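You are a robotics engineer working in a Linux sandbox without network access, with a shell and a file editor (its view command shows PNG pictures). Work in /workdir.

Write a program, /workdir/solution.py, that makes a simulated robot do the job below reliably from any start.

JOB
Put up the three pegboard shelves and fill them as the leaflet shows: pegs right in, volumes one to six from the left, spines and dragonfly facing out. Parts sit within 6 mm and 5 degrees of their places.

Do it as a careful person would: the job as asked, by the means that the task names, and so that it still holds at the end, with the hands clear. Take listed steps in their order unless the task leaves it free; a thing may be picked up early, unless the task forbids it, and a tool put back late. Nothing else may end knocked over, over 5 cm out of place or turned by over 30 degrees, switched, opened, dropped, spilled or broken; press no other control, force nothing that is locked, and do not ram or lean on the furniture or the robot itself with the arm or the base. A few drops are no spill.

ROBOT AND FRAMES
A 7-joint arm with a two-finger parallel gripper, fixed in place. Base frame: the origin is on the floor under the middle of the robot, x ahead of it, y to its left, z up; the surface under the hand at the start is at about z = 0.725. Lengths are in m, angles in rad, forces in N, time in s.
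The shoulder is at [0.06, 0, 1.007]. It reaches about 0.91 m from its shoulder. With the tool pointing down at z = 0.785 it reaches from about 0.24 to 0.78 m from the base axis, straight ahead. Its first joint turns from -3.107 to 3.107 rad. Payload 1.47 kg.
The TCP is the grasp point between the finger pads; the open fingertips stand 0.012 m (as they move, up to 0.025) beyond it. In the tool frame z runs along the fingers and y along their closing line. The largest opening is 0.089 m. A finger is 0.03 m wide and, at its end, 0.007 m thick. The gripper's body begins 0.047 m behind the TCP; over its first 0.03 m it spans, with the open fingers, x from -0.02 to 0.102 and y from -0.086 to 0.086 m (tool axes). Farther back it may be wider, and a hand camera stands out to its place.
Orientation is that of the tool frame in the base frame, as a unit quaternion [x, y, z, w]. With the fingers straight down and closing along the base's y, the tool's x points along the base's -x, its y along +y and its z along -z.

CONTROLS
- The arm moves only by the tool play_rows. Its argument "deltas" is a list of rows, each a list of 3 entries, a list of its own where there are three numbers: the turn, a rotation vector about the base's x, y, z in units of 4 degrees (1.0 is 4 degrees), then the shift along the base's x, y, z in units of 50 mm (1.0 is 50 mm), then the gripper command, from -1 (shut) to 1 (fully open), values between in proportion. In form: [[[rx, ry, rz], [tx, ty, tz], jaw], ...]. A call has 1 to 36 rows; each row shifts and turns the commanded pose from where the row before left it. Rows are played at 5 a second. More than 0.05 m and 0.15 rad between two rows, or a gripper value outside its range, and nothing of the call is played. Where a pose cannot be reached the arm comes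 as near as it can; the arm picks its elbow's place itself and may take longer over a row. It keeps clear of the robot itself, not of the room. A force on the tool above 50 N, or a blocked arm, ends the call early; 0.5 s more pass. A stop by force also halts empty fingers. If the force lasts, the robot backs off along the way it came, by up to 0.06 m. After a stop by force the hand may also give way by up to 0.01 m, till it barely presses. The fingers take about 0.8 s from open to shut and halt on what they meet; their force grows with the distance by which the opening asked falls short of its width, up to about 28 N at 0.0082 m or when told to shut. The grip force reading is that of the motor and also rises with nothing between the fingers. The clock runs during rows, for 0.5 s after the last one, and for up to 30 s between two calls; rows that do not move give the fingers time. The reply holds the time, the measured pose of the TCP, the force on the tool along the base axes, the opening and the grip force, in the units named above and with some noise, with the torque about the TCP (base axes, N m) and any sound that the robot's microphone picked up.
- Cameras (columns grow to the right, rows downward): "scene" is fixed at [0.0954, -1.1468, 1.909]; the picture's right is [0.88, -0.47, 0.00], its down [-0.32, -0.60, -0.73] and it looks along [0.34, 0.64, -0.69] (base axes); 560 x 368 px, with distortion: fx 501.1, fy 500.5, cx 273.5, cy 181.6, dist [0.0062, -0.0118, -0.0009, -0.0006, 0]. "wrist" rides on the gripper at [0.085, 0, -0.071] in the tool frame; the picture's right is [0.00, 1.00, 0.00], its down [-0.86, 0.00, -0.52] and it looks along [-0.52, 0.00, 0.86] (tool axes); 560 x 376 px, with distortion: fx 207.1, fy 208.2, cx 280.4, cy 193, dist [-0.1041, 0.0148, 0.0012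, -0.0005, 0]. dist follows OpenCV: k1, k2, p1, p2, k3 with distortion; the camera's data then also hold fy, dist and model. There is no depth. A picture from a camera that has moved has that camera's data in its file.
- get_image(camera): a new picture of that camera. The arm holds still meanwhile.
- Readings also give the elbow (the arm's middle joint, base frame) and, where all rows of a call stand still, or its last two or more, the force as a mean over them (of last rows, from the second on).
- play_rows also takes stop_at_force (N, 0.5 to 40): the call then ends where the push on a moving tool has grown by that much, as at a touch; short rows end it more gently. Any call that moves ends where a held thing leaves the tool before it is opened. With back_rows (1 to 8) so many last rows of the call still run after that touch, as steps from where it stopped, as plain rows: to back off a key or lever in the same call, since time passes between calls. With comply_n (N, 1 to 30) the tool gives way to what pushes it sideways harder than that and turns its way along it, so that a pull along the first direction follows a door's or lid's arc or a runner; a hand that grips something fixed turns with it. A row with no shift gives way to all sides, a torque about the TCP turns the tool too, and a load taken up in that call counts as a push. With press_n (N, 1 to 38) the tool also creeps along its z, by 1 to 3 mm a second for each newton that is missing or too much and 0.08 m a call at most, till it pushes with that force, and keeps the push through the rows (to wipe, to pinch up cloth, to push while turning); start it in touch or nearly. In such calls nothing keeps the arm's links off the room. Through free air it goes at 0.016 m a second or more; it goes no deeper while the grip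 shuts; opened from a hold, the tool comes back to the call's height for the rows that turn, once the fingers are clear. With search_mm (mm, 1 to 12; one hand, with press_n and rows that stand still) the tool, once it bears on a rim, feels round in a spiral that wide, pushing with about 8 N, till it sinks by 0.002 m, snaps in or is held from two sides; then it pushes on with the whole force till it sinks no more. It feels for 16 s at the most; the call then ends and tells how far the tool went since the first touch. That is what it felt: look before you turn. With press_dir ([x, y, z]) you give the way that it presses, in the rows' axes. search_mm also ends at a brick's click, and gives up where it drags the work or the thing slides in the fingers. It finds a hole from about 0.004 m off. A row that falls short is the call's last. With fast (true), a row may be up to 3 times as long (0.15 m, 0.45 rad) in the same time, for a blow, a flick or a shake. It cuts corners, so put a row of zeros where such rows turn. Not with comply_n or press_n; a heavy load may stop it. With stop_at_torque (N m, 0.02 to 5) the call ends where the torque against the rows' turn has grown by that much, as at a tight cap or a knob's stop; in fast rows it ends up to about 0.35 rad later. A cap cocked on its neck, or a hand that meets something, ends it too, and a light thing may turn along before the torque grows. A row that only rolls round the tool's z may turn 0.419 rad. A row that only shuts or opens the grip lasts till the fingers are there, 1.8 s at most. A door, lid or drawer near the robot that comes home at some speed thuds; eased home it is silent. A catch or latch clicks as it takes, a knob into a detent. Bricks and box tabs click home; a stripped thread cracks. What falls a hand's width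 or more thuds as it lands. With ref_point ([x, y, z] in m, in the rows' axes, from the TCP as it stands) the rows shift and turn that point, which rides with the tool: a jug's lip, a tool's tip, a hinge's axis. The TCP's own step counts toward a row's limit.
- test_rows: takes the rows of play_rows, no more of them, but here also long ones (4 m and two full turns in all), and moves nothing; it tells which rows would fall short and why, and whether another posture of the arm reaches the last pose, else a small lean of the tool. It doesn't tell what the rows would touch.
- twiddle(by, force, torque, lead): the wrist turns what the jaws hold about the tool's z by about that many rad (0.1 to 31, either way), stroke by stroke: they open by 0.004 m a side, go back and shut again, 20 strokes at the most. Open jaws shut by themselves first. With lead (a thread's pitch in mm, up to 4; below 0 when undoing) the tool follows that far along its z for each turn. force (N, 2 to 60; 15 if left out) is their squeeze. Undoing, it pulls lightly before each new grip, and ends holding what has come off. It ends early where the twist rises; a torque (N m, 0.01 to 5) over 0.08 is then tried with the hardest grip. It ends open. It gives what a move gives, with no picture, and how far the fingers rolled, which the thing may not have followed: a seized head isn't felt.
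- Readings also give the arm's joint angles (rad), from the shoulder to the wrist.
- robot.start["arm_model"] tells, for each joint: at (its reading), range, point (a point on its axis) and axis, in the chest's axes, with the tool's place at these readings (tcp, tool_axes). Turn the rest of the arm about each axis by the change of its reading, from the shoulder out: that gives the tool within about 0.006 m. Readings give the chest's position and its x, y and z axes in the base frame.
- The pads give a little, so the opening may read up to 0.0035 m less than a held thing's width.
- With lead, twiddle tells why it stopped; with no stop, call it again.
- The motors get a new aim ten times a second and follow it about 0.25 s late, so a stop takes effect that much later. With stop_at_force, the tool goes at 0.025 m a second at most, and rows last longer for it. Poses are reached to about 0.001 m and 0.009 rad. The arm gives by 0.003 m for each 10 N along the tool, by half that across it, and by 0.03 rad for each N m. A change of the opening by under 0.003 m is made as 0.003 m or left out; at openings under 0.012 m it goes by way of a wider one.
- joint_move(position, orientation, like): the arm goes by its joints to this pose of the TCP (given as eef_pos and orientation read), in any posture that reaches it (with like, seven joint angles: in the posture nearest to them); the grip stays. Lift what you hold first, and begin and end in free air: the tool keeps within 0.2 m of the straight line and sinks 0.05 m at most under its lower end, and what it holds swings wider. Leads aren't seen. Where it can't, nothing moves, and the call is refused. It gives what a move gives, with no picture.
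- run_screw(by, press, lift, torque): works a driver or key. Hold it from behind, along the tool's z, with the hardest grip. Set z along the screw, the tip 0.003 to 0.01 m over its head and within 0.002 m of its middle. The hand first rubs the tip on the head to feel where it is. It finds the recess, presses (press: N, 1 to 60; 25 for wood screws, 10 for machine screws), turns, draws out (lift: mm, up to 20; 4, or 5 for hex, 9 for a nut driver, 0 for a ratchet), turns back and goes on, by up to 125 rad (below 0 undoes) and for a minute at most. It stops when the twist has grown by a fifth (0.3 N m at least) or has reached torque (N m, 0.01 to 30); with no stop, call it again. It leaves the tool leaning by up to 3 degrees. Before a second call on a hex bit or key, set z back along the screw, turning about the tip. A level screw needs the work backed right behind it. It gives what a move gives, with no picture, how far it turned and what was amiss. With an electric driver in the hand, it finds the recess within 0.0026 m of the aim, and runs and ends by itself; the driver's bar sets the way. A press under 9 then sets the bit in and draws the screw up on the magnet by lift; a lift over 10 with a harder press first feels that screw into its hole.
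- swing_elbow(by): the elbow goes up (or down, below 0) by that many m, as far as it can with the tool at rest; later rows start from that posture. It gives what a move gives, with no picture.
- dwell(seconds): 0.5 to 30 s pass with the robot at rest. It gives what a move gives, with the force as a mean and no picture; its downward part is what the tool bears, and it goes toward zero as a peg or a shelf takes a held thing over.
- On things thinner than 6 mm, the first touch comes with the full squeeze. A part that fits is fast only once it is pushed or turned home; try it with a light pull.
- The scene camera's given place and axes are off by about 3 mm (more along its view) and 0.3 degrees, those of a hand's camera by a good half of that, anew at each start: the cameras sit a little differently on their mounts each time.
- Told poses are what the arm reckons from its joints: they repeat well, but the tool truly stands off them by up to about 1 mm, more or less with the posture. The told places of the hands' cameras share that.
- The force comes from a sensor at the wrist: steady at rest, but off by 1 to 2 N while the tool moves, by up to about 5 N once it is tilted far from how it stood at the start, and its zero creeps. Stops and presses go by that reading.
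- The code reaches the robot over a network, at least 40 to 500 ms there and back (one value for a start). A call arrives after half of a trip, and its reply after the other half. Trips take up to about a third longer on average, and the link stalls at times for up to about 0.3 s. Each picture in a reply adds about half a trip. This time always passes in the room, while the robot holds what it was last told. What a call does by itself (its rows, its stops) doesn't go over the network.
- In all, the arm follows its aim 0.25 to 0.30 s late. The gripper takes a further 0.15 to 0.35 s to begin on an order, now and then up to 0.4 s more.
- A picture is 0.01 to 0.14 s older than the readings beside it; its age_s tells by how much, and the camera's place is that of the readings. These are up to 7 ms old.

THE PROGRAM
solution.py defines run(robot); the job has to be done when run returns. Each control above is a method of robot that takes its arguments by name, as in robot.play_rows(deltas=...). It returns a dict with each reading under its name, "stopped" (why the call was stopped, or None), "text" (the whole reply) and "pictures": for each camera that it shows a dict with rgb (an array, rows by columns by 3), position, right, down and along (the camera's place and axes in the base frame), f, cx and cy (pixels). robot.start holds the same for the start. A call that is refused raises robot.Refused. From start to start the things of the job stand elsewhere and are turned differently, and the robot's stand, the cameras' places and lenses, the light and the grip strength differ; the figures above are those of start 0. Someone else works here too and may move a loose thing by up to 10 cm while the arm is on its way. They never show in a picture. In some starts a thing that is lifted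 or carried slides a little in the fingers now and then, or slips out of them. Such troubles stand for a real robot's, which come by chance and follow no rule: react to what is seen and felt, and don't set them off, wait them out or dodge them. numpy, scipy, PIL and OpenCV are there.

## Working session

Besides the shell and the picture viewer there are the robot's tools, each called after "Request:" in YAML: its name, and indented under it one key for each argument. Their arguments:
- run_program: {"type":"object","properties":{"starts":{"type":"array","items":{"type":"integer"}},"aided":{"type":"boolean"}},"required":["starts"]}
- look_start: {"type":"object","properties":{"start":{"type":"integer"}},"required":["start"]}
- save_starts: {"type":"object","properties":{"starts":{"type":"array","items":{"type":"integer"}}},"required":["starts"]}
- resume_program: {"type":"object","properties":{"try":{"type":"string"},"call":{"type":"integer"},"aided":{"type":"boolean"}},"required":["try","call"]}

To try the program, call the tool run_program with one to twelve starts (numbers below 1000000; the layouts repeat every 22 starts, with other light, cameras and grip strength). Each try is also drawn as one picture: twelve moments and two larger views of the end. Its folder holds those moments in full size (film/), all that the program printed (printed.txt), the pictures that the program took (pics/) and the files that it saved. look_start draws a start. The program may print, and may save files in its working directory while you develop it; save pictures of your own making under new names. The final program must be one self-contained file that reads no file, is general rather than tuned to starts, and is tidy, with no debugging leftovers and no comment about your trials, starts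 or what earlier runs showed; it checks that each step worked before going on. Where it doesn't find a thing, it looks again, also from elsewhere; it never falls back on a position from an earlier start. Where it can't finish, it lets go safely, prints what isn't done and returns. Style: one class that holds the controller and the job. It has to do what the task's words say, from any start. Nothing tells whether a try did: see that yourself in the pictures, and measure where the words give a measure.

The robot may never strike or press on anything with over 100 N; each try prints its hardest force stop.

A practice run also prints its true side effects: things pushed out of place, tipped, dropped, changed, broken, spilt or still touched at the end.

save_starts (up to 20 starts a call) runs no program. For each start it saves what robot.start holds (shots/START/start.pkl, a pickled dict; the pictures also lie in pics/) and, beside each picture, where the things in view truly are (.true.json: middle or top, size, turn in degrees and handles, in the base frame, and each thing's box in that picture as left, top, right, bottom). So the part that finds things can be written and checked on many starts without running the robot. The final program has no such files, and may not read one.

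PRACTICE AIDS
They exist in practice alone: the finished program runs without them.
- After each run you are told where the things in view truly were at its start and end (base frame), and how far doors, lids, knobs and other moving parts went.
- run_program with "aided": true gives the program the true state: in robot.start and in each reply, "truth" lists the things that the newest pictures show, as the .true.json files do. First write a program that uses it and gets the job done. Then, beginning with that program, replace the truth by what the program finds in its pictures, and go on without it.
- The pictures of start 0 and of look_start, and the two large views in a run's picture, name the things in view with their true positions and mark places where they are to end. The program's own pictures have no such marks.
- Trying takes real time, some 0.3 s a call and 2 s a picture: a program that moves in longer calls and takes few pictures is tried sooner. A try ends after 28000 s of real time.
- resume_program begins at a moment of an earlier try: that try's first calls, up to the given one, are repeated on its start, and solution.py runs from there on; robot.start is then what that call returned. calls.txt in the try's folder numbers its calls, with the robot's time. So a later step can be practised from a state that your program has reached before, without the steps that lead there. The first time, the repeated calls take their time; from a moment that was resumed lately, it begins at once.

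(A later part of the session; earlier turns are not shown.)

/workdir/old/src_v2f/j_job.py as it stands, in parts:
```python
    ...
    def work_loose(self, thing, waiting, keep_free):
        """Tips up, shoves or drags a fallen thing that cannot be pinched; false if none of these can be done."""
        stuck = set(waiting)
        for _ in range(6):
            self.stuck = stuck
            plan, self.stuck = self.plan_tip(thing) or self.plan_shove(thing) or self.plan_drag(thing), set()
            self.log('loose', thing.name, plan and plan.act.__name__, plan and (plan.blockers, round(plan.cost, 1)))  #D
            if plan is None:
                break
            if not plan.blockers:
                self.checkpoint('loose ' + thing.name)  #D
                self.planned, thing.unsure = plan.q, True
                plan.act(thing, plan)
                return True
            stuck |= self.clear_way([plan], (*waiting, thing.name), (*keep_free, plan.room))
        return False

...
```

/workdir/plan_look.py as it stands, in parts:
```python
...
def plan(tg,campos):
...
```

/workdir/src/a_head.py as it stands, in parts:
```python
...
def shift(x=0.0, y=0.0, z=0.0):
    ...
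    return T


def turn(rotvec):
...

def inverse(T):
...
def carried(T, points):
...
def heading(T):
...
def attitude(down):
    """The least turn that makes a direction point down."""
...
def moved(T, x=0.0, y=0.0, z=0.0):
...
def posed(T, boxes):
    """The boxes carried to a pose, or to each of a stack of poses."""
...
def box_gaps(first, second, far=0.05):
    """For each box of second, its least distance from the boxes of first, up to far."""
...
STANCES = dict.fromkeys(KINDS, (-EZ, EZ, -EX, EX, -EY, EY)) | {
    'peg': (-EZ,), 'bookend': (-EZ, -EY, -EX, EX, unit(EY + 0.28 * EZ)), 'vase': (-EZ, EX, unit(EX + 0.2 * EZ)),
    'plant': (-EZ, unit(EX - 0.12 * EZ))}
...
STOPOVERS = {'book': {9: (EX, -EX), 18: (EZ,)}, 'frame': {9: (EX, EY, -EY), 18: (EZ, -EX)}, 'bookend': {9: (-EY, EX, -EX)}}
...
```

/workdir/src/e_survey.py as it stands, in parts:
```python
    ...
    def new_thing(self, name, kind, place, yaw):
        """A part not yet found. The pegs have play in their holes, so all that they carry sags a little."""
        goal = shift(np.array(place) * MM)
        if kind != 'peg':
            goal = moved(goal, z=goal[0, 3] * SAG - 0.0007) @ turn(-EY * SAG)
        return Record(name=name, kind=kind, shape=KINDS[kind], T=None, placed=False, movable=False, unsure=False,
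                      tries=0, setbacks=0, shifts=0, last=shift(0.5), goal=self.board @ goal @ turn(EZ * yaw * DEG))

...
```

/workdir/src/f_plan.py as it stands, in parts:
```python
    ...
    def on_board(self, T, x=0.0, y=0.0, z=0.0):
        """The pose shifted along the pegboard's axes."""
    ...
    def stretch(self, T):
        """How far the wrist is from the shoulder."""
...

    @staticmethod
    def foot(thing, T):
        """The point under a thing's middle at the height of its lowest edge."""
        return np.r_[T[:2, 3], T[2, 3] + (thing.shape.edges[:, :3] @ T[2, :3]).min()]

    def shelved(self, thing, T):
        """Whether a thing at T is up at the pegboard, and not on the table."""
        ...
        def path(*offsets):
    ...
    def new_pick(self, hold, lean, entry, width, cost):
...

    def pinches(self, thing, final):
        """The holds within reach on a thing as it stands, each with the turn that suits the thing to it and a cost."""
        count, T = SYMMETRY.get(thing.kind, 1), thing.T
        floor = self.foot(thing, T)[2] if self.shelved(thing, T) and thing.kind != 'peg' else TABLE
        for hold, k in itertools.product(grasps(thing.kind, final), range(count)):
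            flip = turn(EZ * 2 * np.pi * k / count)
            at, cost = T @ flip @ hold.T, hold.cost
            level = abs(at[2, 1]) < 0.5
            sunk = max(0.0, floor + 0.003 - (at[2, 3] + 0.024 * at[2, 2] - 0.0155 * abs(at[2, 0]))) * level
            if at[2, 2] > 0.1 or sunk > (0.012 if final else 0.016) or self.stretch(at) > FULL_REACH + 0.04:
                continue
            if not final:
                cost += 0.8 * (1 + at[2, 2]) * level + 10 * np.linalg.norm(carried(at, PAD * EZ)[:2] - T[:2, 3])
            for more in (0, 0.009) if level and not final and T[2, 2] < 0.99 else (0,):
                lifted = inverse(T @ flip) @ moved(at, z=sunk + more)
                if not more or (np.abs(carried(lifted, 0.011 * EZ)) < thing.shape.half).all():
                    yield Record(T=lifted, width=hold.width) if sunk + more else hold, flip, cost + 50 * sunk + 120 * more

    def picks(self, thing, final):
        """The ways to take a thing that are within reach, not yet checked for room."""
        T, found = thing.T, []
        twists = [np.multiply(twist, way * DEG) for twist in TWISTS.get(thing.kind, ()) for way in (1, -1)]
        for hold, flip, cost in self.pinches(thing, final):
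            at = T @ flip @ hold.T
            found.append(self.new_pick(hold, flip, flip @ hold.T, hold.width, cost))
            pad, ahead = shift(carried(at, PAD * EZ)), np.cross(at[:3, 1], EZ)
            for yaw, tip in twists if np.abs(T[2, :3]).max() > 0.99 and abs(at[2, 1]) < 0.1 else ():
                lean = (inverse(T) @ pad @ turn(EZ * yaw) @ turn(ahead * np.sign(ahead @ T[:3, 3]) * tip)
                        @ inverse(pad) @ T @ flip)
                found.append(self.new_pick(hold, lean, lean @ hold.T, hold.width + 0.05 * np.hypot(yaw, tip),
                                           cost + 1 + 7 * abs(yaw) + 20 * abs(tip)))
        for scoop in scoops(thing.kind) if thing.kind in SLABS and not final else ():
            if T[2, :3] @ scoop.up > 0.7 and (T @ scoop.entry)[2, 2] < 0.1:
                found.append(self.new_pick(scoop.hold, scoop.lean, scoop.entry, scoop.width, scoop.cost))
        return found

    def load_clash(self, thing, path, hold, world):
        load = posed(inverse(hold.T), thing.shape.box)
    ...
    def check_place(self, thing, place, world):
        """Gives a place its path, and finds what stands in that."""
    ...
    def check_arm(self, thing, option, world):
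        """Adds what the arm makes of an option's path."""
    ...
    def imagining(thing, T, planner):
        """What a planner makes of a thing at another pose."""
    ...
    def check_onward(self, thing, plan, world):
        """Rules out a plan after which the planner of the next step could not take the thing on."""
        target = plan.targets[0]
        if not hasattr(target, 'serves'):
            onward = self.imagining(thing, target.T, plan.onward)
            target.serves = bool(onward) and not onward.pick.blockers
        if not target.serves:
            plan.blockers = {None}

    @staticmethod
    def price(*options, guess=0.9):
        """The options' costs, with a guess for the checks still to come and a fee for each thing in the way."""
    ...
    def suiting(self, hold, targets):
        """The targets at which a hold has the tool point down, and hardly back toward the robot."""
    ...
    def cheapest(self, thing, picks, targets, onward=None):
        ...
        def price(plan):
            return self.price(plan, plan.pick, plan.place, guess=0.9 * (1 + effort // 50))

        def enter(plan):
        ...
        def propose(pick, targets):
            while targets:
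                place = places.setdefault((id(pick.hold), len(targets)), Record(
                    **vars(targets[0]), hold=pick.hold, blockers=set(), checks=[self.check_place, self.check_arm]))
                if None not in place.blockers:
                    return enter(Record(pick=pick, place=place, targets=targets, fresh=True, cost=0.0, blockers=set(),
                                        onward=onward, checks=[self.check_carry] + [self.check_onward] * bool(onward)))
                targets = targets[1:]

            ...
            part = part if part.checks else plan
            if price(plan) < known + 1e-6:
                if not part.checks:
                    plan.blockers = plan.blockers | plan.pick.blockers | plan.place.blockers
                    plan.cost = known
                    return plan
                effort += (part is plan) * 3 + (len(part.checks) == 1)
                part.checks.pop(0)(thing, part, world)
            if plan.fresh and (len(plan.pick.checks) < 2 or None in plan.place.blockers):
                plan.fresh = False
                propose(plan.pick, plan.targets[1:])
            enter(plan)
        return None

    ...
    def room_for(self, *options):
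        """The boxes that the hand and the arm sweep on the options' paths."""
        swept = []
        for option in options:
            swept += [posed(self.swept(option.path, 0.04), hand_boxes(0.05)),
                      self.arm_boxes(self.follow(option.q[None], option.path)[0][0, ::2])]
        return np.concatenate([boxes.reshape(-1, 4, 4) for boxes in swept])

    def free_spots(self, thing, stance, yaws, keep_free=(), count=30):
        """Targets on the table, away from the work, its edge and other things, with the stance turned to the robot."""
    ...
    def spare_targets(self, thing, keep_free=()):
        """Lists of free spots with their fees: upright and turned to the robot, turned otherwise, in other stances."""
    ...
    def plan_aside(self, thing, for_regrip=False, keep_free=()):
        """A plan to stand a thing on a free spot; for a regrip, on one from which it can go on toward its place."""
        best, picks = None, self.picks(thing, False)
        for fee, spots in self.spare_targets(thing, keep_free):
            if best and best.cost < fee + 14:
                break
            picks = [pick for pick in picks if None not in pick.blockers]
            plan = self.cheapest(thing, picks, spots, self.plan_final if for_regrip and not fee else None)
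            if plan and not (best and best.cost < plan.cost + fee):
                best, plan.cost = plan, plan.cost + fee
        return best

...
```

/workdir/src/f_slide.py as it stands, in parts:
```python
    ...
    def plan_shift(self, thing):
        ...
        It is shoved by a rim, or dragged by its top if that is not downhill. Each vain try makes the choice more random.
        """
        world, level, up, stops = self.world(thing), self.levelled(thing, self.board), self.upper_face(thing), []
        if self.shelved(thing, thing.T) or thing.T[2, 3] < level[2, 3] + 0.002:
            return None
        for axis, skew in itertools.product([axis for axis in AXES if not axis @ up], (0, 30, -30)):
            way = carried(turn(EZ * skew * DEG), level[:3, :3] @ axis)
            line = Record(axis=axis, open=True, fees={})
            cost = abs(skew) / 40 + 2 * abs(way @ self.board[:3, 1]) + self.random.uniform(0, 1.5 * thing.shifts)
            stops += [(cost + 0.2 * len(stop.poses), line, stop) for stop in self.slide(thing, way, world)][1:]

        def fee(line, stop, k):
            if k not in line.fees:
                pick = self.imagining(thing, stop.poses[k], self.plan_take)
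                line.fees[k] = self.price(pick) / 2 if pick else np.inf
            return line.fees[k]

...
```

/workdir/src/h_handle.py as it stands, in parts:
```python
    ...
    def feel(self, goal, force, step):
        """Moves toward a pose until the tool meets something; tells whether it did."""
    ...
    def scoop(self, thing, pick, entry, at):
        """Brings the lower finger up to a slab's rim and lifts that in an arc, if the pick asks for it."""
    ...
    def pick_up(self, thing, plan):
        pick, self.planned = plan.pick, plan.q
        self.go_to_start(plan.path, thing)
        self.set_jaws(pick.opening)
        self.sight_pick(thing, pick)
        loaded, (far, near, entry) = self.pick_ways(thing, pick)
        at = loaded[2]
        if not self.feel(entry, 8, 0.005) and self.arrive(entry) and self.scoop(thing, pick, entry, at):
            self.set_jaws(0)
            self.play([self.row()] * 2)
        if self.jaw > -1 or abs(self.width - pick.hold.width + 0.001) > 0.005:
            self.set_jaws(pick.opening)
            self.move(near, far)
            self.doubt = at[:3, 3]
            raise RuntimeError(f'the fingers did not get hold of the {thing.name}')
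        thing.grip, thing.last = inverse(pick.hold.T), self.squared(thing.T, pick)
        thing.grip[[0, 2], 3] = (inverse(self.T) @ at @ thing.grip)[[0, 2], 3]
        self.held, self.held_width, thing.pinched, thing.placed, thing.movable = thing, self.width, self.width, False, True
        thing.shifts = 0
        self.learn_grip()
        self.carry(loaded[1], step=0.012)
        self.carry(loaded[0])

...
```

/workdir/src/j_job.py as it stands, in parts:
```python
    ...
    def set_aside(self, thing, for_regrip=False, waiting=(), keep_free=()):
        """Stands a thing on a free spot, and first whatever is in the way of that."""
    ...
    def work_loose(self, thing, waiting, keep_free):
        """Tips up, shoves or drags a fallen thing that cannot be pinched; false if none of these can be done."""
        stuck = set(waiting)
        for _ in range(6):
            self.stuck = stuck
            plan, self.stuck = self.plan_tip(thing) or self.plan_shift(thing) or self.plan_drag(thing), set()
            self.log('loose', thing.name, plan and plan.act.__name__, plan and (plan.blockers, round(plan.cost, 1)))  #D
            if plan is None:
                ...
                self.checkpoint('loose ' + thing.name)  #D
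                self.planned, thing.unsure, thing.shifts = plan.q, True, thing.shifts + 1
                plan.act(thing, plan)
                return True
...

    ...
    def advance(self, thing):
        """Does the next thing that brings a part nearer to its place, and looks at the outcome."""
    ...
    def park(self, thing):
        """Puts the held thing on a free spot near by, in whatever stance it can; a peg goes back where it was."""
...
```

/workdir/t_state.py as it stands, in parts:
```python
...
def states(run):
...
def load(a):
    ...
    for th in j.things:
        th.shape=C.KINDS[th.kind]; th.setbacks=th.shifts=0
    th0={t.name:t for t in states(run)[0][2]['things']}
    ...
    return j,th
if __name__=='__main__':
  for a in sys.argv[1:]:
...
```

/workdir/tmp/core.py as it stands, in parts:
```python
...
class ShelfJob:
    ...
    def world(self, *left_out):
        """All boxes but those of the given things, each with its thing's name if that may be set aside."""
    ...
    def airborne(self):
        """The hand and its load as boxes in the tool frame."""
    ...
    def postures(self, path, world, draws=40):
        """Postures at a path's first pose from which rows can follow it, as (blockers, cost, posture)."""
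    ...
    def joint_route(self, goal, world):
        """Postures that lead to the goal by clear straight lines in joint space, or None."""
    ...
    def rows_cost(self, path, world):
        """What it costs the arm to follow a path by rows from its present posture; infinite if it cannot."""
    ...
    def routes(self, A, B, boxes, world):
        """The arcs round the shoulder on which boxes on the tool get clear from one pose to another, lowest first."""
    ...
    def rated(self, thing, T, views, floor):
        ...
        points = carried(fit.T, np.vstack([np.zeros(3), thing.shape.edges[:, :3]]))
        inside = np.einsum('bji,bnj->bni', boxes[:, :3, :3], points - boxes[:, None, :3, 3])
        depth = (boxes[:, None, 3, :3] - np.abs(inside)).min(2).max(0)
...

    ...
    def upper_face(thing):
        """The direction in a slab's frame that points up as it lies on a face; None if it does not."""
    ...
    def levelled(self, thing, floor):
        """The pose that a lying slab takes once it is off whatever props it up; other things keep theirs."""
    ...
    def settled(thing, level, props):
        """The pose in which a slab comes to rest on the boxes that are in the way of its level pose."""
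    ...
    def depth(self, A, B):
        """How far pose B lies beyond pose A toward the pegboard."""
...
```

```bash
cd /workdir; cat > t_cov.py <<'E'
"""synthetic falls: t_cov.py seed... (suffix v = verbose)"""
from t_state import *
import io,contextlib,signal
RUNS=['029_start101','029_start102','029_start103']+['030_start%d'%n for n in (105,106,107,109,110,111,112,113,114,115)]
def setup(seed):
    rng=np.random.default_rng(seed)
    while True:
        run=rng.choice(RUNS); kind=rng.choice(['book','bookend','frame','vase','plant'],p=[.55,.2,.1,.07,.08])
        S=[s for s in states(run) if not s[1].startswith(('sought','loose')) and [t for t in s[2]['things'] if t.name==s[1]][0].kind==kind and all(t.T is not None for t in s[2]['things'])]
        if not S: continue
        t,label,st=S[rng.integers(len(S))]
        with contextlib.redirect_stdout(io.StringIO()): j,th=load(f"{run.replace('_start','_')}:{t}")
        if j.shelved(th,th.T): continue
        a=th.T[:3,3].copy(); b=j.on_board(th.goal,-.12)[:3,3]
        first=[x for x in j.things if not x.placed][0]
        if first is not th: b=C.carried(j.board,np.array([-.42,-.55,0]))
        u=min(1,rng.random()*1.6); ang=[np.arctan2(p[1],p[0]) for p in(a,b)]; r=[np.hypot(*p[:2]) for p in(a,b)]
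        an,rr=ang[0]+u*(ang[1]-ang[0]),r[0]+u*(r[1]-r[0]); p=np.r_[rr*np.cos(an),rr*np.sin(an)]+rng.normal(0,.06,2)
        st=C.STANCES[kind]
        down={'book':[C.EY,-C.EY]*5+[C.EX,-C.EX],'frame':[C.EX,-C.EX]*4+[C.EY,C.EZ],'bookend':st[1:],'vase':st[1:],'plant':st[1:]}[kind]; down=down[rng.integers(len(down))]
        A=C.turn(C.EZ*rng.uniform(0,6.28))@C.attitude(down); th.T=C.shift(*p,C.TABLE-j.foot(th,A)[2])@A
        x=C.carried(C.inverse(j.board),th.T[:3,3])
        if x[0]<C.TABLE_EDGE+.03 or x[0]>-.02: continue
        w=j.world(th); B=w.boxes; low=B[:,2,3]+(np.abs(B[:,2,:3])*B[:,3,:3]).sum(1)<C.TABLE+.06
        if j.upper_face(th) is not None:
            th.T=j.settled(th,j.levelled(th,j.board),B[low])
            if j.upper_face(th) is None: continue
        pts=C.carried(th.T,th.shape.edges[:,:3]); ins=np.einsum('bji,bnj->bni',B[:,:3,:3],pts-B[:,None,:3,3]); depth=(B[:,None,3,:3]-np.abs(ins)).min(2).max(1)
        if depth.max()>.004 or C.box_gaps(C.posed(th.T,th.shape.box),B[~low]).min()<-.004: continue
        th.unsure=th.movable=True; th.placed=False; j.t0=time.process_time()
        return j,th,first is th,f"{seed} {run[4:].replace('start','')}:{int(t)} {label} {(x[:2]*1000).round()} z{(th.T[2,3]-C.TABLE)*1000:.0f} up{th.T[2,:3].round(1)}"
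def late(*a): raise TimeoutError
if __name__=='__main__':
  signal.signal(signal.SIGALRM,late)
  for a in sys.argv[1:]:
    j,th,final,text=setup(int(a.rstrip('v'))); out=io.StringIO(); res='FAILED'; signal.alarm(400)
    with contextlib.redirect_stdout(sys.stdout if a.endswith('v') else out):
        try:
            for k in range(7):
                if th.placed or not final and th.T[2,2]>.99: res='ok'; break
                if not (j.advance(th) is None if final else j.set_aside(th)): break
        except RuntimeError as e: res='FAILED '+str(e)[:25]
        except (TimeoutError,SystemExit): res='FAILED slow'
    L=out.getvalue().splitlines()
    acts=[(l.split('loose ')[1].split(' (')[0].split()[-1] if 'loose' in l else 'aside' if 'aside' in l else 'final') for l in L if 'set()' in l and 'route' not in l and 'shift' not in l]
    print(res,text,round(time.process_time()-j.t0),'s',' '.join(acts),flush=True)
E
(timeout 3000 python t_cov.py $(seq 0 2 78) > tmp/cov0.txt 2>&1 &) ; (timeout 3000 python t_cov.py $(seq 1 2 79) > tmp/cov1.txt 2>&1 &); sleep 560; cat tmp/cov[01].txt | cut -c1-150
```

```text
ok 0 113:76 volume 3 [-300. -417.] z45 up[-1.  0.  0.] 10 s aside
FAILED 2 113:740 volume 5 [-566. -442.] z11 up[-0.  1. -0.] 13 s aside aside aside aside aside aside aside
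ok 4 112:1441 volume 6 [-134. -157.] z17 up[-0.1  1.  -0. ] 21 s drag aside final
ok 6 107:1124 volume 2 [-166.  253.] z11 up[ 0.  1. -0.] 82 s aside aside drag drag drag drag aside aside final
ok 8 112:209 plant [-222. -473.] z23 up[-1.   0.   0.1] 3 s aside aside
ok 10 113:1406 volume 5 [-404. -565.] z11 up[ 0.  1. -0.] 8 s drag drag drag aside
ok 12 110:235 plant [-116. -128.] z23 up[-1.   0.   0.1] 2 s aside
ok 14 102:1471 volume 5 [-349.  -56.] z22 up[ 0.  -1.   0.2] 10 s shove aside final
ok 16 101:1732 vase [-367.  242.] z20 up[-1.   0.  -0.2] 3 s aside final
ok 18 110:1830 right bookend [-354. -318.] z24 up[1. 0. 0.] 2 s final
ok 20 114:198 volume 4 [-105.  153.] z18 up[-0.  -1.  -0.1] 55 s shove aside aside drag drag drag aside
ok 22 113:740 volume 5 [-241.  152.] z24 up[0.1 1.  0.1] 9 s drag aside
ok 24 110:1406 volume 3 [-241.    0.] z28 up[ 0. -1.  0.] 11 s shove aside final
ok 26 110:1690 volume 6 [-147.  319.] z11 up[ 0. -1. -0.] 114 s aside drag drag drag drag drag aside final
ok 28 111:2092 vase [-210.  218.] z20 up[-1.   0.  -0.2] 3 s aside final
ok 30 102:793 volume 5 [-172.   83.] z24 up[ 0.  -1.   0.1] 7 s drag aside
ok 32 114:373 left bookend [-305. -343.] z24 up[1. 0. 0.] 2 s drag aside
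ok 34 101:1732 vase [-256.  331.] z23 up[-1.  0.  0.] 1 s final
ok 36 109:1982 vase [-225.  323.] z23 up[-1.  0.  0.] 1 s final
ok 38 101:1288 volume 5 [-202.  -66.] z26 up[0.  1.  0.1] 4 s aside final
ok 40 110:1774 right bookend [-127. -152.] z20 up[0. 1. 0.] 4 s aside aside final
ok 42 102:1386 volume 4 [-117. -129.] z19 up[ 0. -1. -0.] 27 s drag aside final
ok 44 114:1027 volume 1 [-122.   61.] z17 up[-0.  -1.   0.1] 28 s drag aside final
ok 1 109:1873 plant [-391.  281.] z23 up[-1.   0.   0.1] 2 s final
ok 3 113:76 volume 3 [-454. -577.] z11 up[-0.  1. -0.] 6 s drag drag aside
ok 5 111:2030 frame [-100.  227.] z34 up[ 0. -1.  0.] 3 s aside final
ok 7 115:1811 vase [-232.  173.] z20 up[-1.   0.  -0.2] 5 s aside final
ok 9 114:1702 vase [-458.  267.] z20 up[-1.   0.  -0.2] 4 s aside final
ok 11 102:150 volume 6 [-418. -550.] z11 up[-0. -1. -0.] 4 s drag drag aside
ok 13 114:1702 vase [-174.  279.] z20 up[-1.   0.  -0.2] 21 s aside aside final
ok 15 102:1386 volume 4 [-209.  114.] z27 up[0.1 1.  0. ] 4 s aside final
ok 17 112:1360 volume 5 [-245. -208.] z38 up[ 0.3  0.9 -0.2] 3 s aside final
ok 19 110:1115 plant [-484. -431.] z23 up[-1.   0.   0.1] 5 s aside aside
ok 21 105:2062 right bookend [-319. -553.] z24 up[-1.  0.  0.] 1 s aside
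ok 23 101:1467 right bookend [-520.  148.] z24 up[-1.  0.  0.] 5 s aside final
ok 25 109:214 volume 3 [-295. -106.] z41 up[-0.  1.  0.] 7 s shove aside
FAILED the arm found no way ther 27 101:1207 volume 4 [-252.  299.] z11 up[-0. -1. -0.] 47 s aside drag drag drag aside
ok 29 115:126 volume 1 [-323. -418.] z24 up[1. 0. 0.] 9 s aside
ok 31 110:1607 volume 5 [-231.   11.] z28 up[-0. -1. -0.] 9 s shove aside final
ok 33 114:922 left bookend [-170.   -4.] z24 up[1. 0. 0.] 13 s aside final
ok 35 102:1134 volume 1 [-129.  145.] z18 up[-0.  -1.   0.1] 26 s drag drag tip_up aside final
ok 37 103:1679 right bookend [-335. -354.] z14 up[ 0.  -1.  -0.3] 8 s aside aside final
ok 39 115:1182 volume 2 [-400. -262.] z11 up[-0. -1. -0.] 8 s drag drag aside final
ok 41 101:931 left bookend [-102.  144.] z20 up[0. 1. 0.] 3 s aside final
ok 43 113:1406 volume 5 [-404. -674.] z45 up[1. 0. 0.] 3 s drag aside
ok 45 115:1182 volume 2 [-122.   26.] z11 up[ 0.  1. -0.] 13 s drag drag drag tip_up aside final
ok 47 102:1843 frame [-289.   -2.] z25 up[ 1.   0.2 -0.1] 3 s aside final
ok 49 111:2092 vase [-250.  316.] z23 up[-1.  0.  0.] 1 s final
FAILED the arm found no way ther 51 103:930 left bookend [-239.  170.] z24 up[1. 0. 0.] 6 s aside final
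ok 53 112:967 left bookend [-295.   91.] z20 up[0. 1. 0.] 7 s aside final
ok 55 115:1811 vase [-247.  187.] z20 up[-1.   0.  -0.2] 4 s aside final
ok 57 101:1207 volume 4 [-93.  -2.] z11 up[-0.  1. -0.] 10 s drag tip_up aside final
ok 59 110:1504 volume 4 [-243.  214.] z11 up[ 0. -1. -0.] 65 s aside drag drag drag aside final
ok 61 107:1724 frame [-221.  334.] z34 up[ 0. -1.  0.] 2 s aside final
ok 63 107:1656 plant [-318.  280.] z23 up[-1.   0.   0.1] 1 s final
ok 65 110:1504 volume 4 [-320.  323.] z11 up[0. 1. 0.] 127 s aside drag drag drag drag drag aside final
ok 67 107:1061 volume 1 [-211.   46.] z27 up[-0.1  1.   0.1] 3 s aside final
ok 69 101:1122 volume 3 [-233.  -84.] z28 up[-0.3 -1.   0.1] 3 s aside final
ok 71 101:768 volume 1 [-139.  202.] z15 up[-0.1  1.  -0. ] 86 s drag aside aside drag drag drag aside aside
ok 73 114:1650 frame [-91. 173.] z34 up[ 0. -1.  0.] 4 s aside aside final
ok 75 112:1682 plant [-512. -493.] z23 up[-1.   0.   0.1] 1 s final
ok 77 101:1467 right bookend [-422.  128.] z24 up[1. 0. 0.] 3 s final
ok 79 102:1579 volume 6 [-205.   20.] z45 up[-1.  0.  0.] 3 s final
```

```bash
cd /workdir; timeout 200 python t_cov.py 2v 2>&1 | cut -c1-170 | head -8;  timeout 200 python t_cov.py 51v 27v 2>&1 | cut -c1-170 | head -40; tail -n +24 tmp/cov0.txt | cut -c1-150
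```

```text
  1 volume 5 set() 16.0 [0.407, -0.689] aside [40.0, 0.0, 0.0] straight [-1.0, 0.0, 0.0] 0.036 [-31.0, 0.0, -70.0] [0.71, -0.29, -0.64]
  4 volume 5 set() 12.3 [0.407, -0.689] aside [0.0, 0.0, 0.0] straight [-1.0, 0.0, 0.0] 0.016 [-29.0, 0.0, -17.0] [0.47, -0.16, -0.87]
  6 volume 5 set() 11.3 [0.407, -0.689] aside [0.0, 0.0, 0.0] straight [-1.0, 0.0, 0.0] 0.016 [-29.0, 0.0, -17.0] [0.47, -0.16, -0.87]
  8 volume 5 set() 11.3 [0.407, -0.689] aside [0.0, 0.0, 0.0] straight [-1.0, 0.0, 0.0] 0.016 [-29.0, 0.0, -17.0] [0.47, -0.16, -0.87]
  10 volume 5 set() 11.3 [0.407, -0.689] aside [0.0, 0.0, 0.0] straight [-1.0, 0.0, 0.0] 0.016 [-29.0, 0.0, -17.0] [0.47, -0.16, -0.87]
  12 volume 5 set() 11.3 [0.407, -0.689] aside [0.0, 0.0, 0.0] straight [-1.0, 0.0, 0.0] 0.016 [-29.0, 0.0, -17.0] [0.47, -0.16, -0.87]
  14 volume 5 set() 11.3 [0.407, -0.689] aside [0.0, 0.0, 0.0] straight [-1.0, 0.0, 0.0] 0.016 [-29.0, 0.0, -17.0] [0.47, -0.16, -0.87]
FAILED 2 113:740 volume 5 [-566. -442.] z11 up[-0.  1. -0.] 14 s 
  3 left bookend set() 7.0 [0.404, -0.19] aside [0.0, 0.0, 0.0] straight [0.0, 0.0, 1.0] 0.016 [19.0, -1.0, 4.0] [0.49, 0.71, -0.5]
  5 left bookend set() 9.0 [0.761, 0.039]  [0.0, 0.0, -14.0] straight [0.0, 0.0, 1.0] 0.028 [-17.0, -1.0, -6.0] [0.52, -0.48, -0.71]
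FAILED the arm found no way ther 51 103:930 left bookend [-239.  170.] z24 up[1. 0. 0.] 7 s 
  1 volume 4 None
  1 volume 4 None
  2 route 18.3 [[-0.252, 0.299], [-0.589, 0.28], [-0.589, 0.28]] plan_take {'vase'}
  9 loose volume 4 drag ({'vase'}, np.float64(0.6))
  9 vase set() 2.4 [0.376, -0.509] aside [0.0, 0.0, 0.0] straight [0.0, 0.0, 1.0] 0.016 [-0.0, 0.0, 48.0] [0.0, 0.0, -1.0]
  22 route 9.1 [[-0.252, 0.299], [-0.602, 0.34], [-0.602, 0.34]] plan_take set()
  22 loose volume 4 drag (set(), np.float64(1.6))
  23 volume 4 None
  23 volume 4 None
  31 route 7.6 [[-0.501, 0.328], [-0.602, 0.34], [-0.602, 0.34]] plan_take set()
  34 route 7.2 [[-0.501, 0.328], [-0.589, 0.22], [-0.589, 0.22]] plan_take set()
  34 loose volume 4 drag (set(), np.float64(0.5))
  35 volume 4 None
  36 volume 4 None
  43 route 3.2 [[-0.574, 0.238], [-0.589, 0.16], [-0.589, 0.16]] plan_take set()
  43 loose volume 4 drag (set(), np.float64(0.5))
  46 volume 4 set() 8.4 [0.555, 0.332] aside [30.0, 0.0, 0.0] straight [0.0, 0.0, 1.0] 0.033 [-31.0, 0.0, 63.0] [0.72, -0.49, -0.5]
FAILED the arm found no way ther 27 101:1207 volume 4 [-252.  299.] z11 up[-0. -1. -0.] 48 s 
ok 46 109:1638 volume 6 [-118.  131.] z19 up[ 0.  1. -0.] 162 s drag aside drag drag drag drag drag aside aside aside final
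```

```bash
cd /workdir; cat > t_noway.py <<'E'
from t_cov import *
import traceback
j,th,final,text=setup(int(sys.argv[1]))
g=K.go_to_start
def go(s,path,thing=None):
    q0=s.q.copy(); T0=s.T.copy()
    try: g(s,path,thing)
    except RuntimeError:
        print('NOWAY held',s.held and s.held.name,[f.name for f in traceback.extract_stack()][-5:-1],'q',q0.round(2),'from',T0[:3,3].round(3),T0[:3,2].round(2),'to',path[0][:3,3].round(3),path[0][:3,2].round(2),'planned',s.planned.round(2))
        w=s.world(thing); P=s.postures(path,w,160); print(len(P),[(t,round(c,1),q.round(1)) for t,c,q in P[:3]])
        print('routes',[(round(s.rows_cost(r,s.world()),1),round(s.rows_cost(r+path,w),1)) for r in list(s.routes(s.T,path[0],s.airborne(),s.world()))[:5]], 'joint',[s.joint_route(q,s.world()) is not None for t,c,q in P[:3]])
        for k,T in enumerate(path): print(k,T[:3,3].round(3),T[:3,2].round(2),round(s.stretch(T),3))
        raise
K.go_to_start=go
out=io.StringIO()
with contextlib.redirect_stdout(out):
  for k in range(7):
    try:
        if not th.placed: j.advance(th)
    except RuntimeError as e: print('ERR',e); break
L=out.getvalue().splitlines(); k=[i for i,l in enumerate(L) if 'NOWAY' in l]
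print('\n'.join(l[:330] for l in L[k[0]-1:k[0]+14]) if k else 'no failure')
E
timeout 300 python t_noway.py 51; timeout 300 python t_noway.py 27
```

```text
  4 left bookend set() 9.0 [0.761, 0.039]  [0.0, 0.0, -14.0] straight [0.0, 0.0, 1.0] 0.028 [-17.0, -1.0, -6.0] [0.52, -0.48, -0.71]
NOWAY held None ['bring', 'transfer', 'pick_up', 'pick_up'] q [ 0.2   0.38 -0.82  1.77  0.2   1.64 -0.19] from [ 0.421 -0.201  0.934] [-0.44  0.24 -0.87] to [ 0.39  -0.182  0.924] [ 0.52 -0.48 -0.71] planned [ 2.18  0.45 -2.29  2.68  2.29 -0.19 -1.65]
1 [(set(), np.float64(3.8), array([ 2.1,  0.4, -2.3,  2.6,  2.6, -0.2, -2. ]))]
routes [(inf, inf), (inf, inf), (inf, inf), (np.float64(1.5), inf), (np.float64(1.8), inf)] joint [True]
0 [ 0.39  -0.182  0.924] [ 0.52 -0.48 -0.71] 0.223
1 [ 0.39  -0.182  0.825] [ 0.52 -0.48 -0.71] 0.194
2 [ 0.39  -0.182  0.759] [ 0.52 -0.48 -0.71] 0.201
3 [ 0.39  -0.182  0.759] [ 0.52 -0.48 -0.71] 0.201
4 [ 0.39  -0.182  0.809] [ 0.52 -0.48 -0.71] 0.193
5 [ 0.39  -0.182  0.924] [ 0.52 -0.48 -0.71] 0.223
6 [ 0.423 -0.168  0.924] [ 0.56 -0.43 -0.7 ] 0.241
7 [ 0.456 -0.15   0.923] [ 0.6  -0.38 -0.7 ] 0.259
8 [ 0.489 -0.128  0.923] [ 0.64 -0.32 -0.7 ] 0.278
9 [ 0.52  -0.102  0.923] [ 0.67 -0.26 -0.69] 0.297
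10 [ 0.549 -0.072  0.922] [ 0.69 -0.2  -0.69] 0.317
  45 volume 4 set() 8.4 [0.555, 0.332] aside [30.0, 0.0, 0.0] straight [0.0, 0.0, 1.0] 0.033 [-31.0, 0.0, 63.0] [0.72, -0.49, -0.5]
NOWAY held None ['set_aside', 'transfer', 'pick_up', 'pick_up'] q [ 0.62 -0.68  0.28  2.8   0.21  1.02 -0.17] from [0.226 0.211 0.904] [-0. -0. -1.] to [0.164 0.216 0.906] [ 0.72 -0.49 -0.5 ] planned [ 0.08  0.57  1.78  2.51 -0.86  1.95 -1.69]
0 []
routes [(inf, inf), (inf, inf), (inf, inf), (inf, inf), (inf, inf)] joint []
0 [0.164 0.216 0.906] [ 0.72 -0.49 -0.5 ] 0.364
1 [0.117 0.248 0.774] [ 0.72 -0.49 -0.5 ] 0.418
2 [0.164 0.216 0.741] [ 0.72 -0.49 -0.5 ] 0.384
3 [0.175 0.208 0.799] [ 0.72 -0.49 -0.5 ] 0.359
4 [0.175 0.208 0.849] [ 0.72 -0.49 -0.5 ] 0.353
5 [0.175 0.208 0.964] [ 0.72 -0.49 -0.5 ] 0.364
6 [0.201 0.223 0.985] [ 0.63 -0.48 -0.61] 0.385
7 [0.229 0.235 1.007] [ 0.54 -0.46 -0.71] 0.41
8 [0.269 0.256 1.014] [ 0.44 -0.42 -0.79] 0.443
9 [0.311 0.274 1.021] [ 0.34 -0.36 -0.87] 0.477
10 [0.356 0.287 1.028] [ 0.25 -0.29 -0.92] 0.512
```

```bash
cd /workdir; pkill -f t_cov.py; tail -n +25 tmp/cov0.txt | cut -c1-150; python - <<'E'
s=open('src/f_plan.py').read()
s=s.replace('''        if not hasattr(target, 'serves'):
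            onward = self.imagining(thing, target.T, plan.onward)
            target.serves = bool(onward) and not onward.pick.blockers
        if not target.serves:
            plan.blockers = {None}
''','''        if not hasattr(target, 'fee'):
            onward = self.imagining(thing, target.T, plan.onward)
            target.fee = max(onward.pick.cost - 2.5, 0) if onward and not onward.pick.blockers else np.inf
        plan.cost += target.fee
''')
s=s.replace('''"""Rules out a plan after which the planner of the next step could not take the thing on."""''','''"""Adds to a plan's cost how hard it would be for the planner of the next step to take the thing on."""''')
s=s.replace('''        best, picks = None, self.picks(thing, False)
        for fee, spots in self.spare_targets(thing, keep_free):
            if best and best.cost < fee + 14:
''','''        best, picks = None, self.picks(thing, False)
        reached = [fee for fee, stances in STOPOVERS.get(thing.kind, {}).items() if (thing.T[2, :3] @ np.transpose(stances) < -0.99).any()]
        for fee, spots in self.spare_targets(thing, keep_free):
            if fee in reached or best and best.cost < fee + 14:
''')
s=s.replace('''                found.append(self.new_pick(scoop.hold, scoop.lean, scoop.entry, scoop.width, scoop.cost))
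''','''                found.append(self.new_pick(scoop.hold, scoop.lean, scoop.entry, scoop.width, scoop.cost))
        for pick in found:
            pick.cost += self.weariness(thing, T @ pick.entry)
''')
s=s.replace('''    def pinches(self''','''    @staticmethod
    def weariness(thing, at):
        """A cost for the tries at about a tool pose that have been in vain."""
        return sum(2.5 for T in thing.vain if np.linalg.norm((at - T)[:3] * (0.04, 0.04, 0.04, 1)) < 0.02)

    def pinches(self''')
open('src/f_plan.py','w').write(s)
s=open('src/f_slide.py').read()
s=s.replace("1.5 * thing.shifts","1.5 * len(thing.vain)")
s=s.replace('''        for option in options:
            if self.price(option) < self.price(best):
''','''        for option in options:
            option.cost += self.weariness(thing, option.path[2])
            if self.price(option) < self.price(best):
''')
open('src/f_slide.py','w').write(s)
s=open('src/j_job.py').read()
s=s.replace('''                self.planned, thing.unsure, thing.shifts = plan.q, True, thing.shifts + 1
''','''                self.planned, thing.unsure = plan.q, True
                thing.vain.append(plan.path[2])
''')
open('src/j_job.py','w').write(s)
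s=open('src/h_handle.py').read()
s=s.replace("        thing.shifts = 0\n","        thing.vain.clear()\n")
s=s.replace('''        pick, self.planned = plan.pick, plan.q
''','''        pick, self.planned = plan.pick, plan.q
        thing.vain.append(thing.T @ pick.entry)
''')
open('src/h_handle.py','w').write(s)
s=open('src/e_survey.py').read()
s=s.replace("shifts=0,","vain=[],")
open('src/e_survey.py','w').write(s)
s=open('t_state.py').read()
s=s.replace("th.setbacks=th.shifts=0","th.setbacks=0; th.vain=[]")
open('t_state.py','w').write(s)
E
grep -n "feel(self.on_board(self.T, x=self.depth\|touched = self.feel(moved(at, along" src/h_handle.py; grep -h "force" runs/030_start*/printed.txt | head; (timeout 500 python t_cov.py 2 51 48 50 52 54 2>&1 | cut -c1-150 > tmp/a.txt) & timeout 500 python t_cov.py 27 56 58 60 62 | cut -c1-150; wait; cat tmp/a.txt; cat x_flat.py
```

```text
105:                self.feel(self.on_board(self.T, x=self.depth(self.T, at) + 0.002), 14, 0.003)
245:        touched = self.feel(moved(at, along * beyond), 12, 0.003)
FAILED the arm found no way ther 27 101:1207 volume 4 [-252.  299.] z11 up[-0. -1. -0.] 48 s aside drag drag drag aside
ok 56 106:1591 volume 4 [-120.   11.] z11 up[ 0.  1. -0.] 8 s drag tip_up aside final
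ok 58 109:1982 vase [-320.  234.] z23 up[-1.  0.  0.] 1 s final
ok 60 103:993 volume 1 [-335.  162.] z45 up[1. 0. 0.] 3 s aside final
ok 62 113:1406 volume 5 [-438. -565.] z45 up[1. 0. 0.] 5 s aside aside
ok 2 113:740 volume 5 [-566. -442.] z11 up[-0.  1. -0.] 38 s aside drag drag aside
FAILED the arm found no way ther 51 103:930 left bookend [-239.  170.] z24 up[1. 0. 0.] 7 s aside final
FAILED there is no way to take t 48 102:999 left bookend [-115.  158.] z14 up[ 0.  -1.  -0.3] 275 s drag drag drag drag drag drag drag drag
ok 50 113:76 volume 3 [-108.  -90.] z45 up[1. 0. 0.] 2 s aside
ok 52 115:1558 right bookend [-186.   -2.] z20 up[0. 1. 0.] 9 s aside aside final
ok 54 106:2167 frame [-230.   45.] z28 up[ 1. -0.  0.] 5 s aside final


SCENES = {'volume 1': (-265, 60, 1, 25, 0), 'volume 2': (-300, -40, -1, 25, -50), 'volume 3': (-330, 0, 1, 25, 80),
          'volume 4': (-250, -60, 1, 25, 30), 'right bookend': (-265, 20, 1, 50, 20)}


class Dropper(ShelfJob):
    def put_down(self, thing, place, targets):
        scene = None if place.spare else self.scenes.pop(thing.name, None)
        if scene is None:
            return super().put_down(thing, place, targets)
        x, y, side, angle, yaw = scene
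        T = (self.board @ shift(x * MM, y * MM, thing.shape.half[2] + 0.035) @ turn(EZ * yaw * DEG)
             @ turn((EX * side if thing.kind != 'frame' else EY) * angle * DEG))
        at = T @ inverse(thing.grip)
        far = self.on_board(at, -0.05, 0, 0.12)
        self.go_to_start([far, at])
        self.creep(at)
        self.set_jaws(OPENING)
        self.held = None
        self.lose(thing, self.T @ thing.grip)
        self.move(far)
        raise RuntimeError('dropped ' + thing.name)


def run(robot):
    np.set_printoptions(suppress=True, linewidth=200)
    job = Dropper(robot)
    job.scenes = SCENES if abs(robot.start['eef_pos'][0] - 0.391) + abs(robot.start['eef_pos'][2] - 1.1621) < 0.001 else {}
    job.work()
```

```bash
cd /workdir; python - <<'E'
s=open('t_cov.py').read()
s=s.replace('''            for k in range(7):
                if th.placed or not final and th.T[2,2]>.99: res='ok'; break
                if not (j.advance(th) is None if final else j.set_aside(th)): break
''','''            for k in range(9):
                if th.placed or not final and th.T[2,2]>.99: res='ok'; break
                try:
                    if j.held: j.park(th)
                    elif not (j.advance(th) is None if final else j.set_aside(th)): break
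                except RuntimeError as e:
                    print('set() loose x ERR')
                    if 'no way to take' in str(e): raise
''')
open('t_cov.py','w').write(s)
s=open('src/h_handle.py').read()
s=s.replace("touched = self.feel(moved(at, along * beyond), 12, 0.003)","touched = self.feel(moved(at, along * beyond), 12, 0.002 if thing.kind == 'peg' else 0.003)")
open('src/h_handle.py','w').write(s)
E
(timeout 300 python t_cov.py 27 51 2>&1 | cut -c1-150 > tmp/a.txt) & timeout 130 python -u t_cov.py 48v | cut -c1-150 | head -30; wait; cat tmp/a.txt
```

```text
  0 left bookend None
  1 left bookend None
  1 route 8.2 [[-0.115, 0.158], [-0.195, 0.158], [-0.195, 0.158]] plan_take set()
  2 route 3.7 [[-0.115, 0.158], [-0.143, 0.13], [-0.143, 0.13]] plan_take set()
  4 loose left bookend drag (set(), np.float64(1.8))
  6 left bookend None
  33 left bookend None
  33 route 3.8 [[-0.143, 0.13], [-0.183, 0.13], [-0.183, 0.13]] plan_take set()
  34 route 2.5 [[-0.143, 0.13], [-0.171, 0.158], [-0.171, 0.158]] plan_take set()
  34 loose left bookend drag (set(), np.float64(1.0))
  38 left bookend None
  83 left bookend None
  84 route 8.9 [[-0.171, 0.158], [-0.2, 0.186], [-0.2, 0.186]] plan_take set()
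  84 route 3.4 [[-0.171, 0.158], [-0.171, 0.118], [-0.171, 0.118]] plan_take set()
  84 loose left bookend drag (set(), np.float64(0.8))
  87 left bookend None
  125 left bookend None
  125 route 6.7 [[-0.171, 0.118], [-0.2, 0.146], [-0.2, 0.146]] plan_take set()
  125 route 2.9 [[-0.171, 0.118], [-0.171, 0.078], [-0.171, 0.078]] plan_take set()
  125 loose left bookend drag (set(), np.float64(0.3))
  127 left bookend None
ok 27 101:1207 volume 4 [-252.  299.] z11 up[-0. -1. -0.] 59 s aside drag drag drag aside ERR aside final
ok 51 103:930 left bookend [-239.  170.] z24 up[1. 0. 0.] 11 s aside final ERR final
```

```bash
cd /workdir; cat > t_dbg3.py <<'E'
from t_cov import *
j,th,final,text=setup(48); th.T=j.on_board(th.T,-0.056,-0.04)
for fee,spots in j.spare_targets(th): print(fee,len(spots),{tuple(s.T[:2,3].round(2).tolist()) for s in spots})
spots=j.free_spots(th,C.attitude(-th.T[2,:3]),C.ANY_YAW,(),3)
for s in spots[:10]:
    t=time.process_time(); p=j.imagining(th,s.T,j.plan_aside); print(s.T[:2,3].round(2),round(C.heading(s.T)/C.DEG),p and (round(p.cost,1),p.blockers,p.place.T[2,:3].round()),round(time.process_time()-t))
print({t.name:t.T[:2,3].round(2).tolist() for t in j.things if t.movable})
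E
timeout 300 python t_dbg3.py | cut -c1-400
```

```text
0 30 {(0.25, -0.41), (0.43, 0.34), (0.25, -0.5), (0.4, -0.02), (0.34, -0.02), (0.43, -0.68), (0.43, -0.35), (0.4, 0.22), (0.52, -0.62), (0.34, 0.22), (0.46, -0.62), (0.34, -0.08), (0.4, -0.08), (0.26, -0.77), (0.43, -0.2), (0.37, -0.38), (0.31, 0.34), (0.49, 0.37), (0.37, 0.28), (0.4, -0.14), (0.31, 0.28), (0.25, -0.56), (0.34, -0.14), (0.46, 0.19), (0.49, -0.56), (0.37, -0.65), (0.4, 0.04), (0.34
5 40 {(0.52, -0.65), (0.37, -0.65), (0.4, -0.65), (0.34, -0.74), (0.4, -0.71), (0.46, -0.68), (0.4, -0.68), (0.52, -0.62), (0.46, -0.62), (0.43, -0.68)}
9 96 {(0.43, -0.59), (0.49, -0.62), (0.52, -0.65), (0.34, -0.74), (0.46, -0.65), (0.37, -0.71), (0.4, 0.37), (0.4, -0.71), (0.4, -0.68), (0.43, 0.37), (0.43, -0.65), (0.55, -0.62), (0.46, -0.62), (0.49, -0.59), (0.43, -0.68)}
[ 0.43 -0.65] -60 None 0
[ 0.49 -0.62] -55 None 0
[ 0.49 -0.62] -100 None 4
[ 0.46 -0.65] -13 (np.float64(5.5), set(), array([0., 0., 1.])) 0
[ 0.43 -0.68] -106 None 3
[ 0.4  -0.71] -19 (np.float64(6.2), set(), array([0., 0., 1.])) 0
[ 0.46 -0.65] -148 None 4
[ 0.46 -0.65] 32 (np.float64(5.7), set(), array([0., 0., 1.])) 0
[ 0.52 -0.65] -9 (np.float64(8.8), set(), array([0., 0., 1.])) 1
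[ 0.4  -0.71] -64 None 0
{'left bookend': [0.64, 0.12], 'volume 1': [0.54, 0.27], 'volume 2': [0.59, 0.42], 'volume 3': [0.43, -0.47], 'volume 4': [0.58, 0.31], 'volume 5': [0.58, -0.53], 'volume 6': [0.35, -0.53], 'right bookend': [0.28, -0.65], 'plant': [0.32, 0.12], 'frame': [0.38, -0.28], 'vase': [0.52, -0.41]}
```

```bash
cd /workdir; python - <<'E'
s=open('src/f_plan.py').read()
s=s.replace('''        plan.cost += target.fee
''','')
s=s.replace('''"""Adds to a plan's cost how hard it would be for the planner of the next step to take the thing on."""''','''"""Gives a plan's target a fee for how hard it would be for the next step's planner to take the thing on."""''')
s=s.replace('''            return self.price(plan, plan.pick, plan.place, guess=0.9 * (1 + effort // 50))
''','''            return (self.price(plan, plan.pick, plan.place, guess=0.9 * (1 + effort // 50))
                    + getattr(plan.targets[0], 'fee', 0))
''')
s=s.replace('''                if None not in place.blockers:
                    return enter(''','''                if None not in place.blockers and getattr(targets[0], 'fee', 0) < np.inf:
                    return enter(''')
s=s.replace("checks=[self.check_carry] + [self.check_onward] * bool(onward)))","checks=[self.check_onward] * bool(onward) + [self.check_carry]))")
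s=s.replace("if plan.fresh and (len(plan.pick.checks) < 2 or None in plan.place.blockers):","if plan.fresh and None not in plan.pick.blockers and (len(plan.pick.checks) < 2 or price(plan) == np.inf):")
open('src/f_plan.py','w').write(s)
E
cat plan_all.sh; (timeout 500 python t_cov.py 48 64 66 68 70 72 2>&1 | cut -c1-150 > tmp/a.txt) & timeout 500 python t_state.py 030_113:1575 | cut -c1-150;  timeout 400 python t_cov.py 74 76 78 | cut -c1-150; wait; cat tmp/a.txt
```

```text
#!/bin/bash
export OMP_NUM_THREADS=1 OPENBLAS_NUM_THREADS=1
printf "%s\n" "$@" | xargs -P2 -I{} sh -c 'timeout 280 python t_plan.py {} > tmp/plan{}.txt 2>&1'
for n in "$@"; do awk '/== layout/{printf "%s: ",$3} /plan .*set\(\).*aside/{printf "%s%s ",substr($4,1,2),substr($5,1,3)} / plan /{t=$2} /^OK|^FAILED|!!|Error|TROUBLE/{printf "| cpu %s %s",t,$0} END{print ""}' tmp/plan$n.txt | sed 's/(se//g' | cut -c1-260; done
== 030_113:1575 sought left bookend [-502. -640.   14.] [-0.   -0.96 -0.27]
  4 left bookend None
  17 left bookend set() 6.1 [0.376, -0.239] aside [0.0, 0.0, 0.0] straight [-0.0, -1.0, -0.0] 0.016 [-0.0, -12.0, -17.0] [0.08, -0.23, -0.97]
  18 left bookend set() 5.3 [0.257, -0.599] aside [0.0, 0.0, 0.0] straight [0.0, 0.0, 1.0] 0.016 [-0.0, -15.0, -10.0] [-0.31, -0.41, -0.86]
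  19 left bookend set() 3.7 [0.763, -0.009]  [0.0, 0.0, 0.0] straight [0.0, 0.0, 1.0] 0.016 [-17.0, -1.0, -6.0] [0.29, -0.88, -0.37]
OK 86 20
ok 74 103:1449 volume 5 [-187.  -87.] z24 up[-0.1 -1.  -0. ] 15 s drag aside final
ok 76 110:1962 plant [-143. -176.] z23 up[-1.   0.   0.1] 7 s aside aside final
ok 78 112:923 vase [-393. -376.] z23 up[-1.  0.  0.] 5 s aside
FAILED there is no way to take t 48 102:999 left bookend [-115.  158.] z14 up[ 0.  -1.  -0.3] 194 s drag drag drag drag drag drag drag drag ERR
ok 64 109:1638 volume 6 [-167.  436.] z45 up[1. 0. 0.] 6 s aside final
ok 66 115:1626 right bookend [-405. -539.] z24 up[-1.  0.  0.] 4 s aside final
ok 68 112:1121 volume 2 [-202. -618.] z11 up[0. 1. 0.] 32 s aside aside drag drag drag aside final
ok 70 111:1738 right bookend [-289.  269.] z24 up[-1.  0.  0.] 5 s aside aside final
ok 72 115:1405 volume 5 [-337.   34.] z23 up[-0.2  1.  -0.1] 12 s aside aside final
```

```bash
cd /workdir; cat > t_dbg3.py <<'E'
from t_cov import *
j,th,final,text=setup(48); th.T=j.on_board(th.T,-0.056,-0.04)
spots=j.free_spots(th,C.attitude(-th.T[2,:3]),C.ANY_YAW,(),3); w=j.world(th)
good=[]
for p in j.picks(th,False):
    while p.checks and None not in p.blockers: p.checks.pop(0)(th,p,w)
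    if None not in p.blockers: good.append(p)
print(len(good),'yaw',C.heading(th.T)/C.DEG)
for p in sorted(good,key=j.price)[:14]:
    su=j.suiting(p.hold,spots); r=[]
    for t in su:
        pl=Record(**vars(t),hold=p.hold,blockers=set()); j.check_place(th,pl,w); a=None in pl.blockers
        if not a: j.check_arm(th,pl,w)
        r.append('p' if a else 'a' if None in pl.blockers else str(round((C.heading(t.T)-np.arctan2(t.T[1,3],t.T[0,3]))/C.DEG)))
    print(p.blockers,round(p.cost,1),(th.T@p.entry)[:3,2].round(2),round(p.hold.width*1000),round((th.T@p.entry)[2,3]-C.TABLE,3),' '.join(r))
E
timeout 300 python t_dbg3.py | cut -c1-200
```

```text
15 yaw -147.76416952794378
set() 3.0 [ 0.26 -0.41 -0.87] 48 0.041 p p -49 p -49 p -94 p p p p -93 p 221 p 221 p p p p p p p p
set() 3.6 [ 0.13 -0.21 -0.97] 48 0.039 p p -49 p p p -94 p p p p a p 221 p p p p p p -94 p p p
set() 4.2 [-0.01  0.01 -1.  ] 48 0.039 p p p p p p p p p p p p p p p p p p p p p p p p
set() 4.2 [ 0.26 -0.41 -0.87] 48 0.041 p p -49 p -49 p -94 p p p p -93 p 221 p 221 p p a p p p p p
set() 5.2 [ 0.13 -0.21 -0.97] 48 0.039 p p -49 p p p -94 p p p p p p p p p p p p p p p p p
set() 5.3 [ 0.13 -0.21 -0.97] 48 0.039 p p -49 p p p -94 p p p p p p p p p p p p p -94 p p p
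{'volume 1'} 3.1 [ 0.26 -0.41 -0.87] 48 0.041 p p p p p p -94 p p p p p p 221 p 221 p p p p p p p p
{'volume 1'} 3.7 [ 0.37 -0.59 -0.71] 48 0.04 p p p p p p p p p p p p p 221 p p p p p p p
{'volume 1'} 3.8 [ 0.37 -0.59 -0.71] 48 0.04 p p p p p p p p p p p p p 221 p p p p p p p
{'volume 1'} 4.0 [ 0.13 -0.21 -0.97] 48 0.039 p p p p p p -94 p p p p a p 221 p p p p p p p p p p
{'volume 1'} 4.3 [ 0.26 -0.41 -0.87] 48 0.041 p p p p p p -94 p p p p -93 p 221 p 221 p p p p p p p p
{'volume 1'} 4.7 [ 0.37 -0.59 -0.71] 48 0.04 p p p p p p p p p p -93 p p 221 p p p p p p p
{'volume 1'} 4.7 [ 0.37 -0.59 -0.71] 48 0.04 p p p p p p p p p p -93 p p 221 p p p p p p p
{'volume 1', 'volume 4'} 4.3 [ 0.46 -0.73 -0.51] 48 0.038 p p p p p p p p p p p p p p p
```

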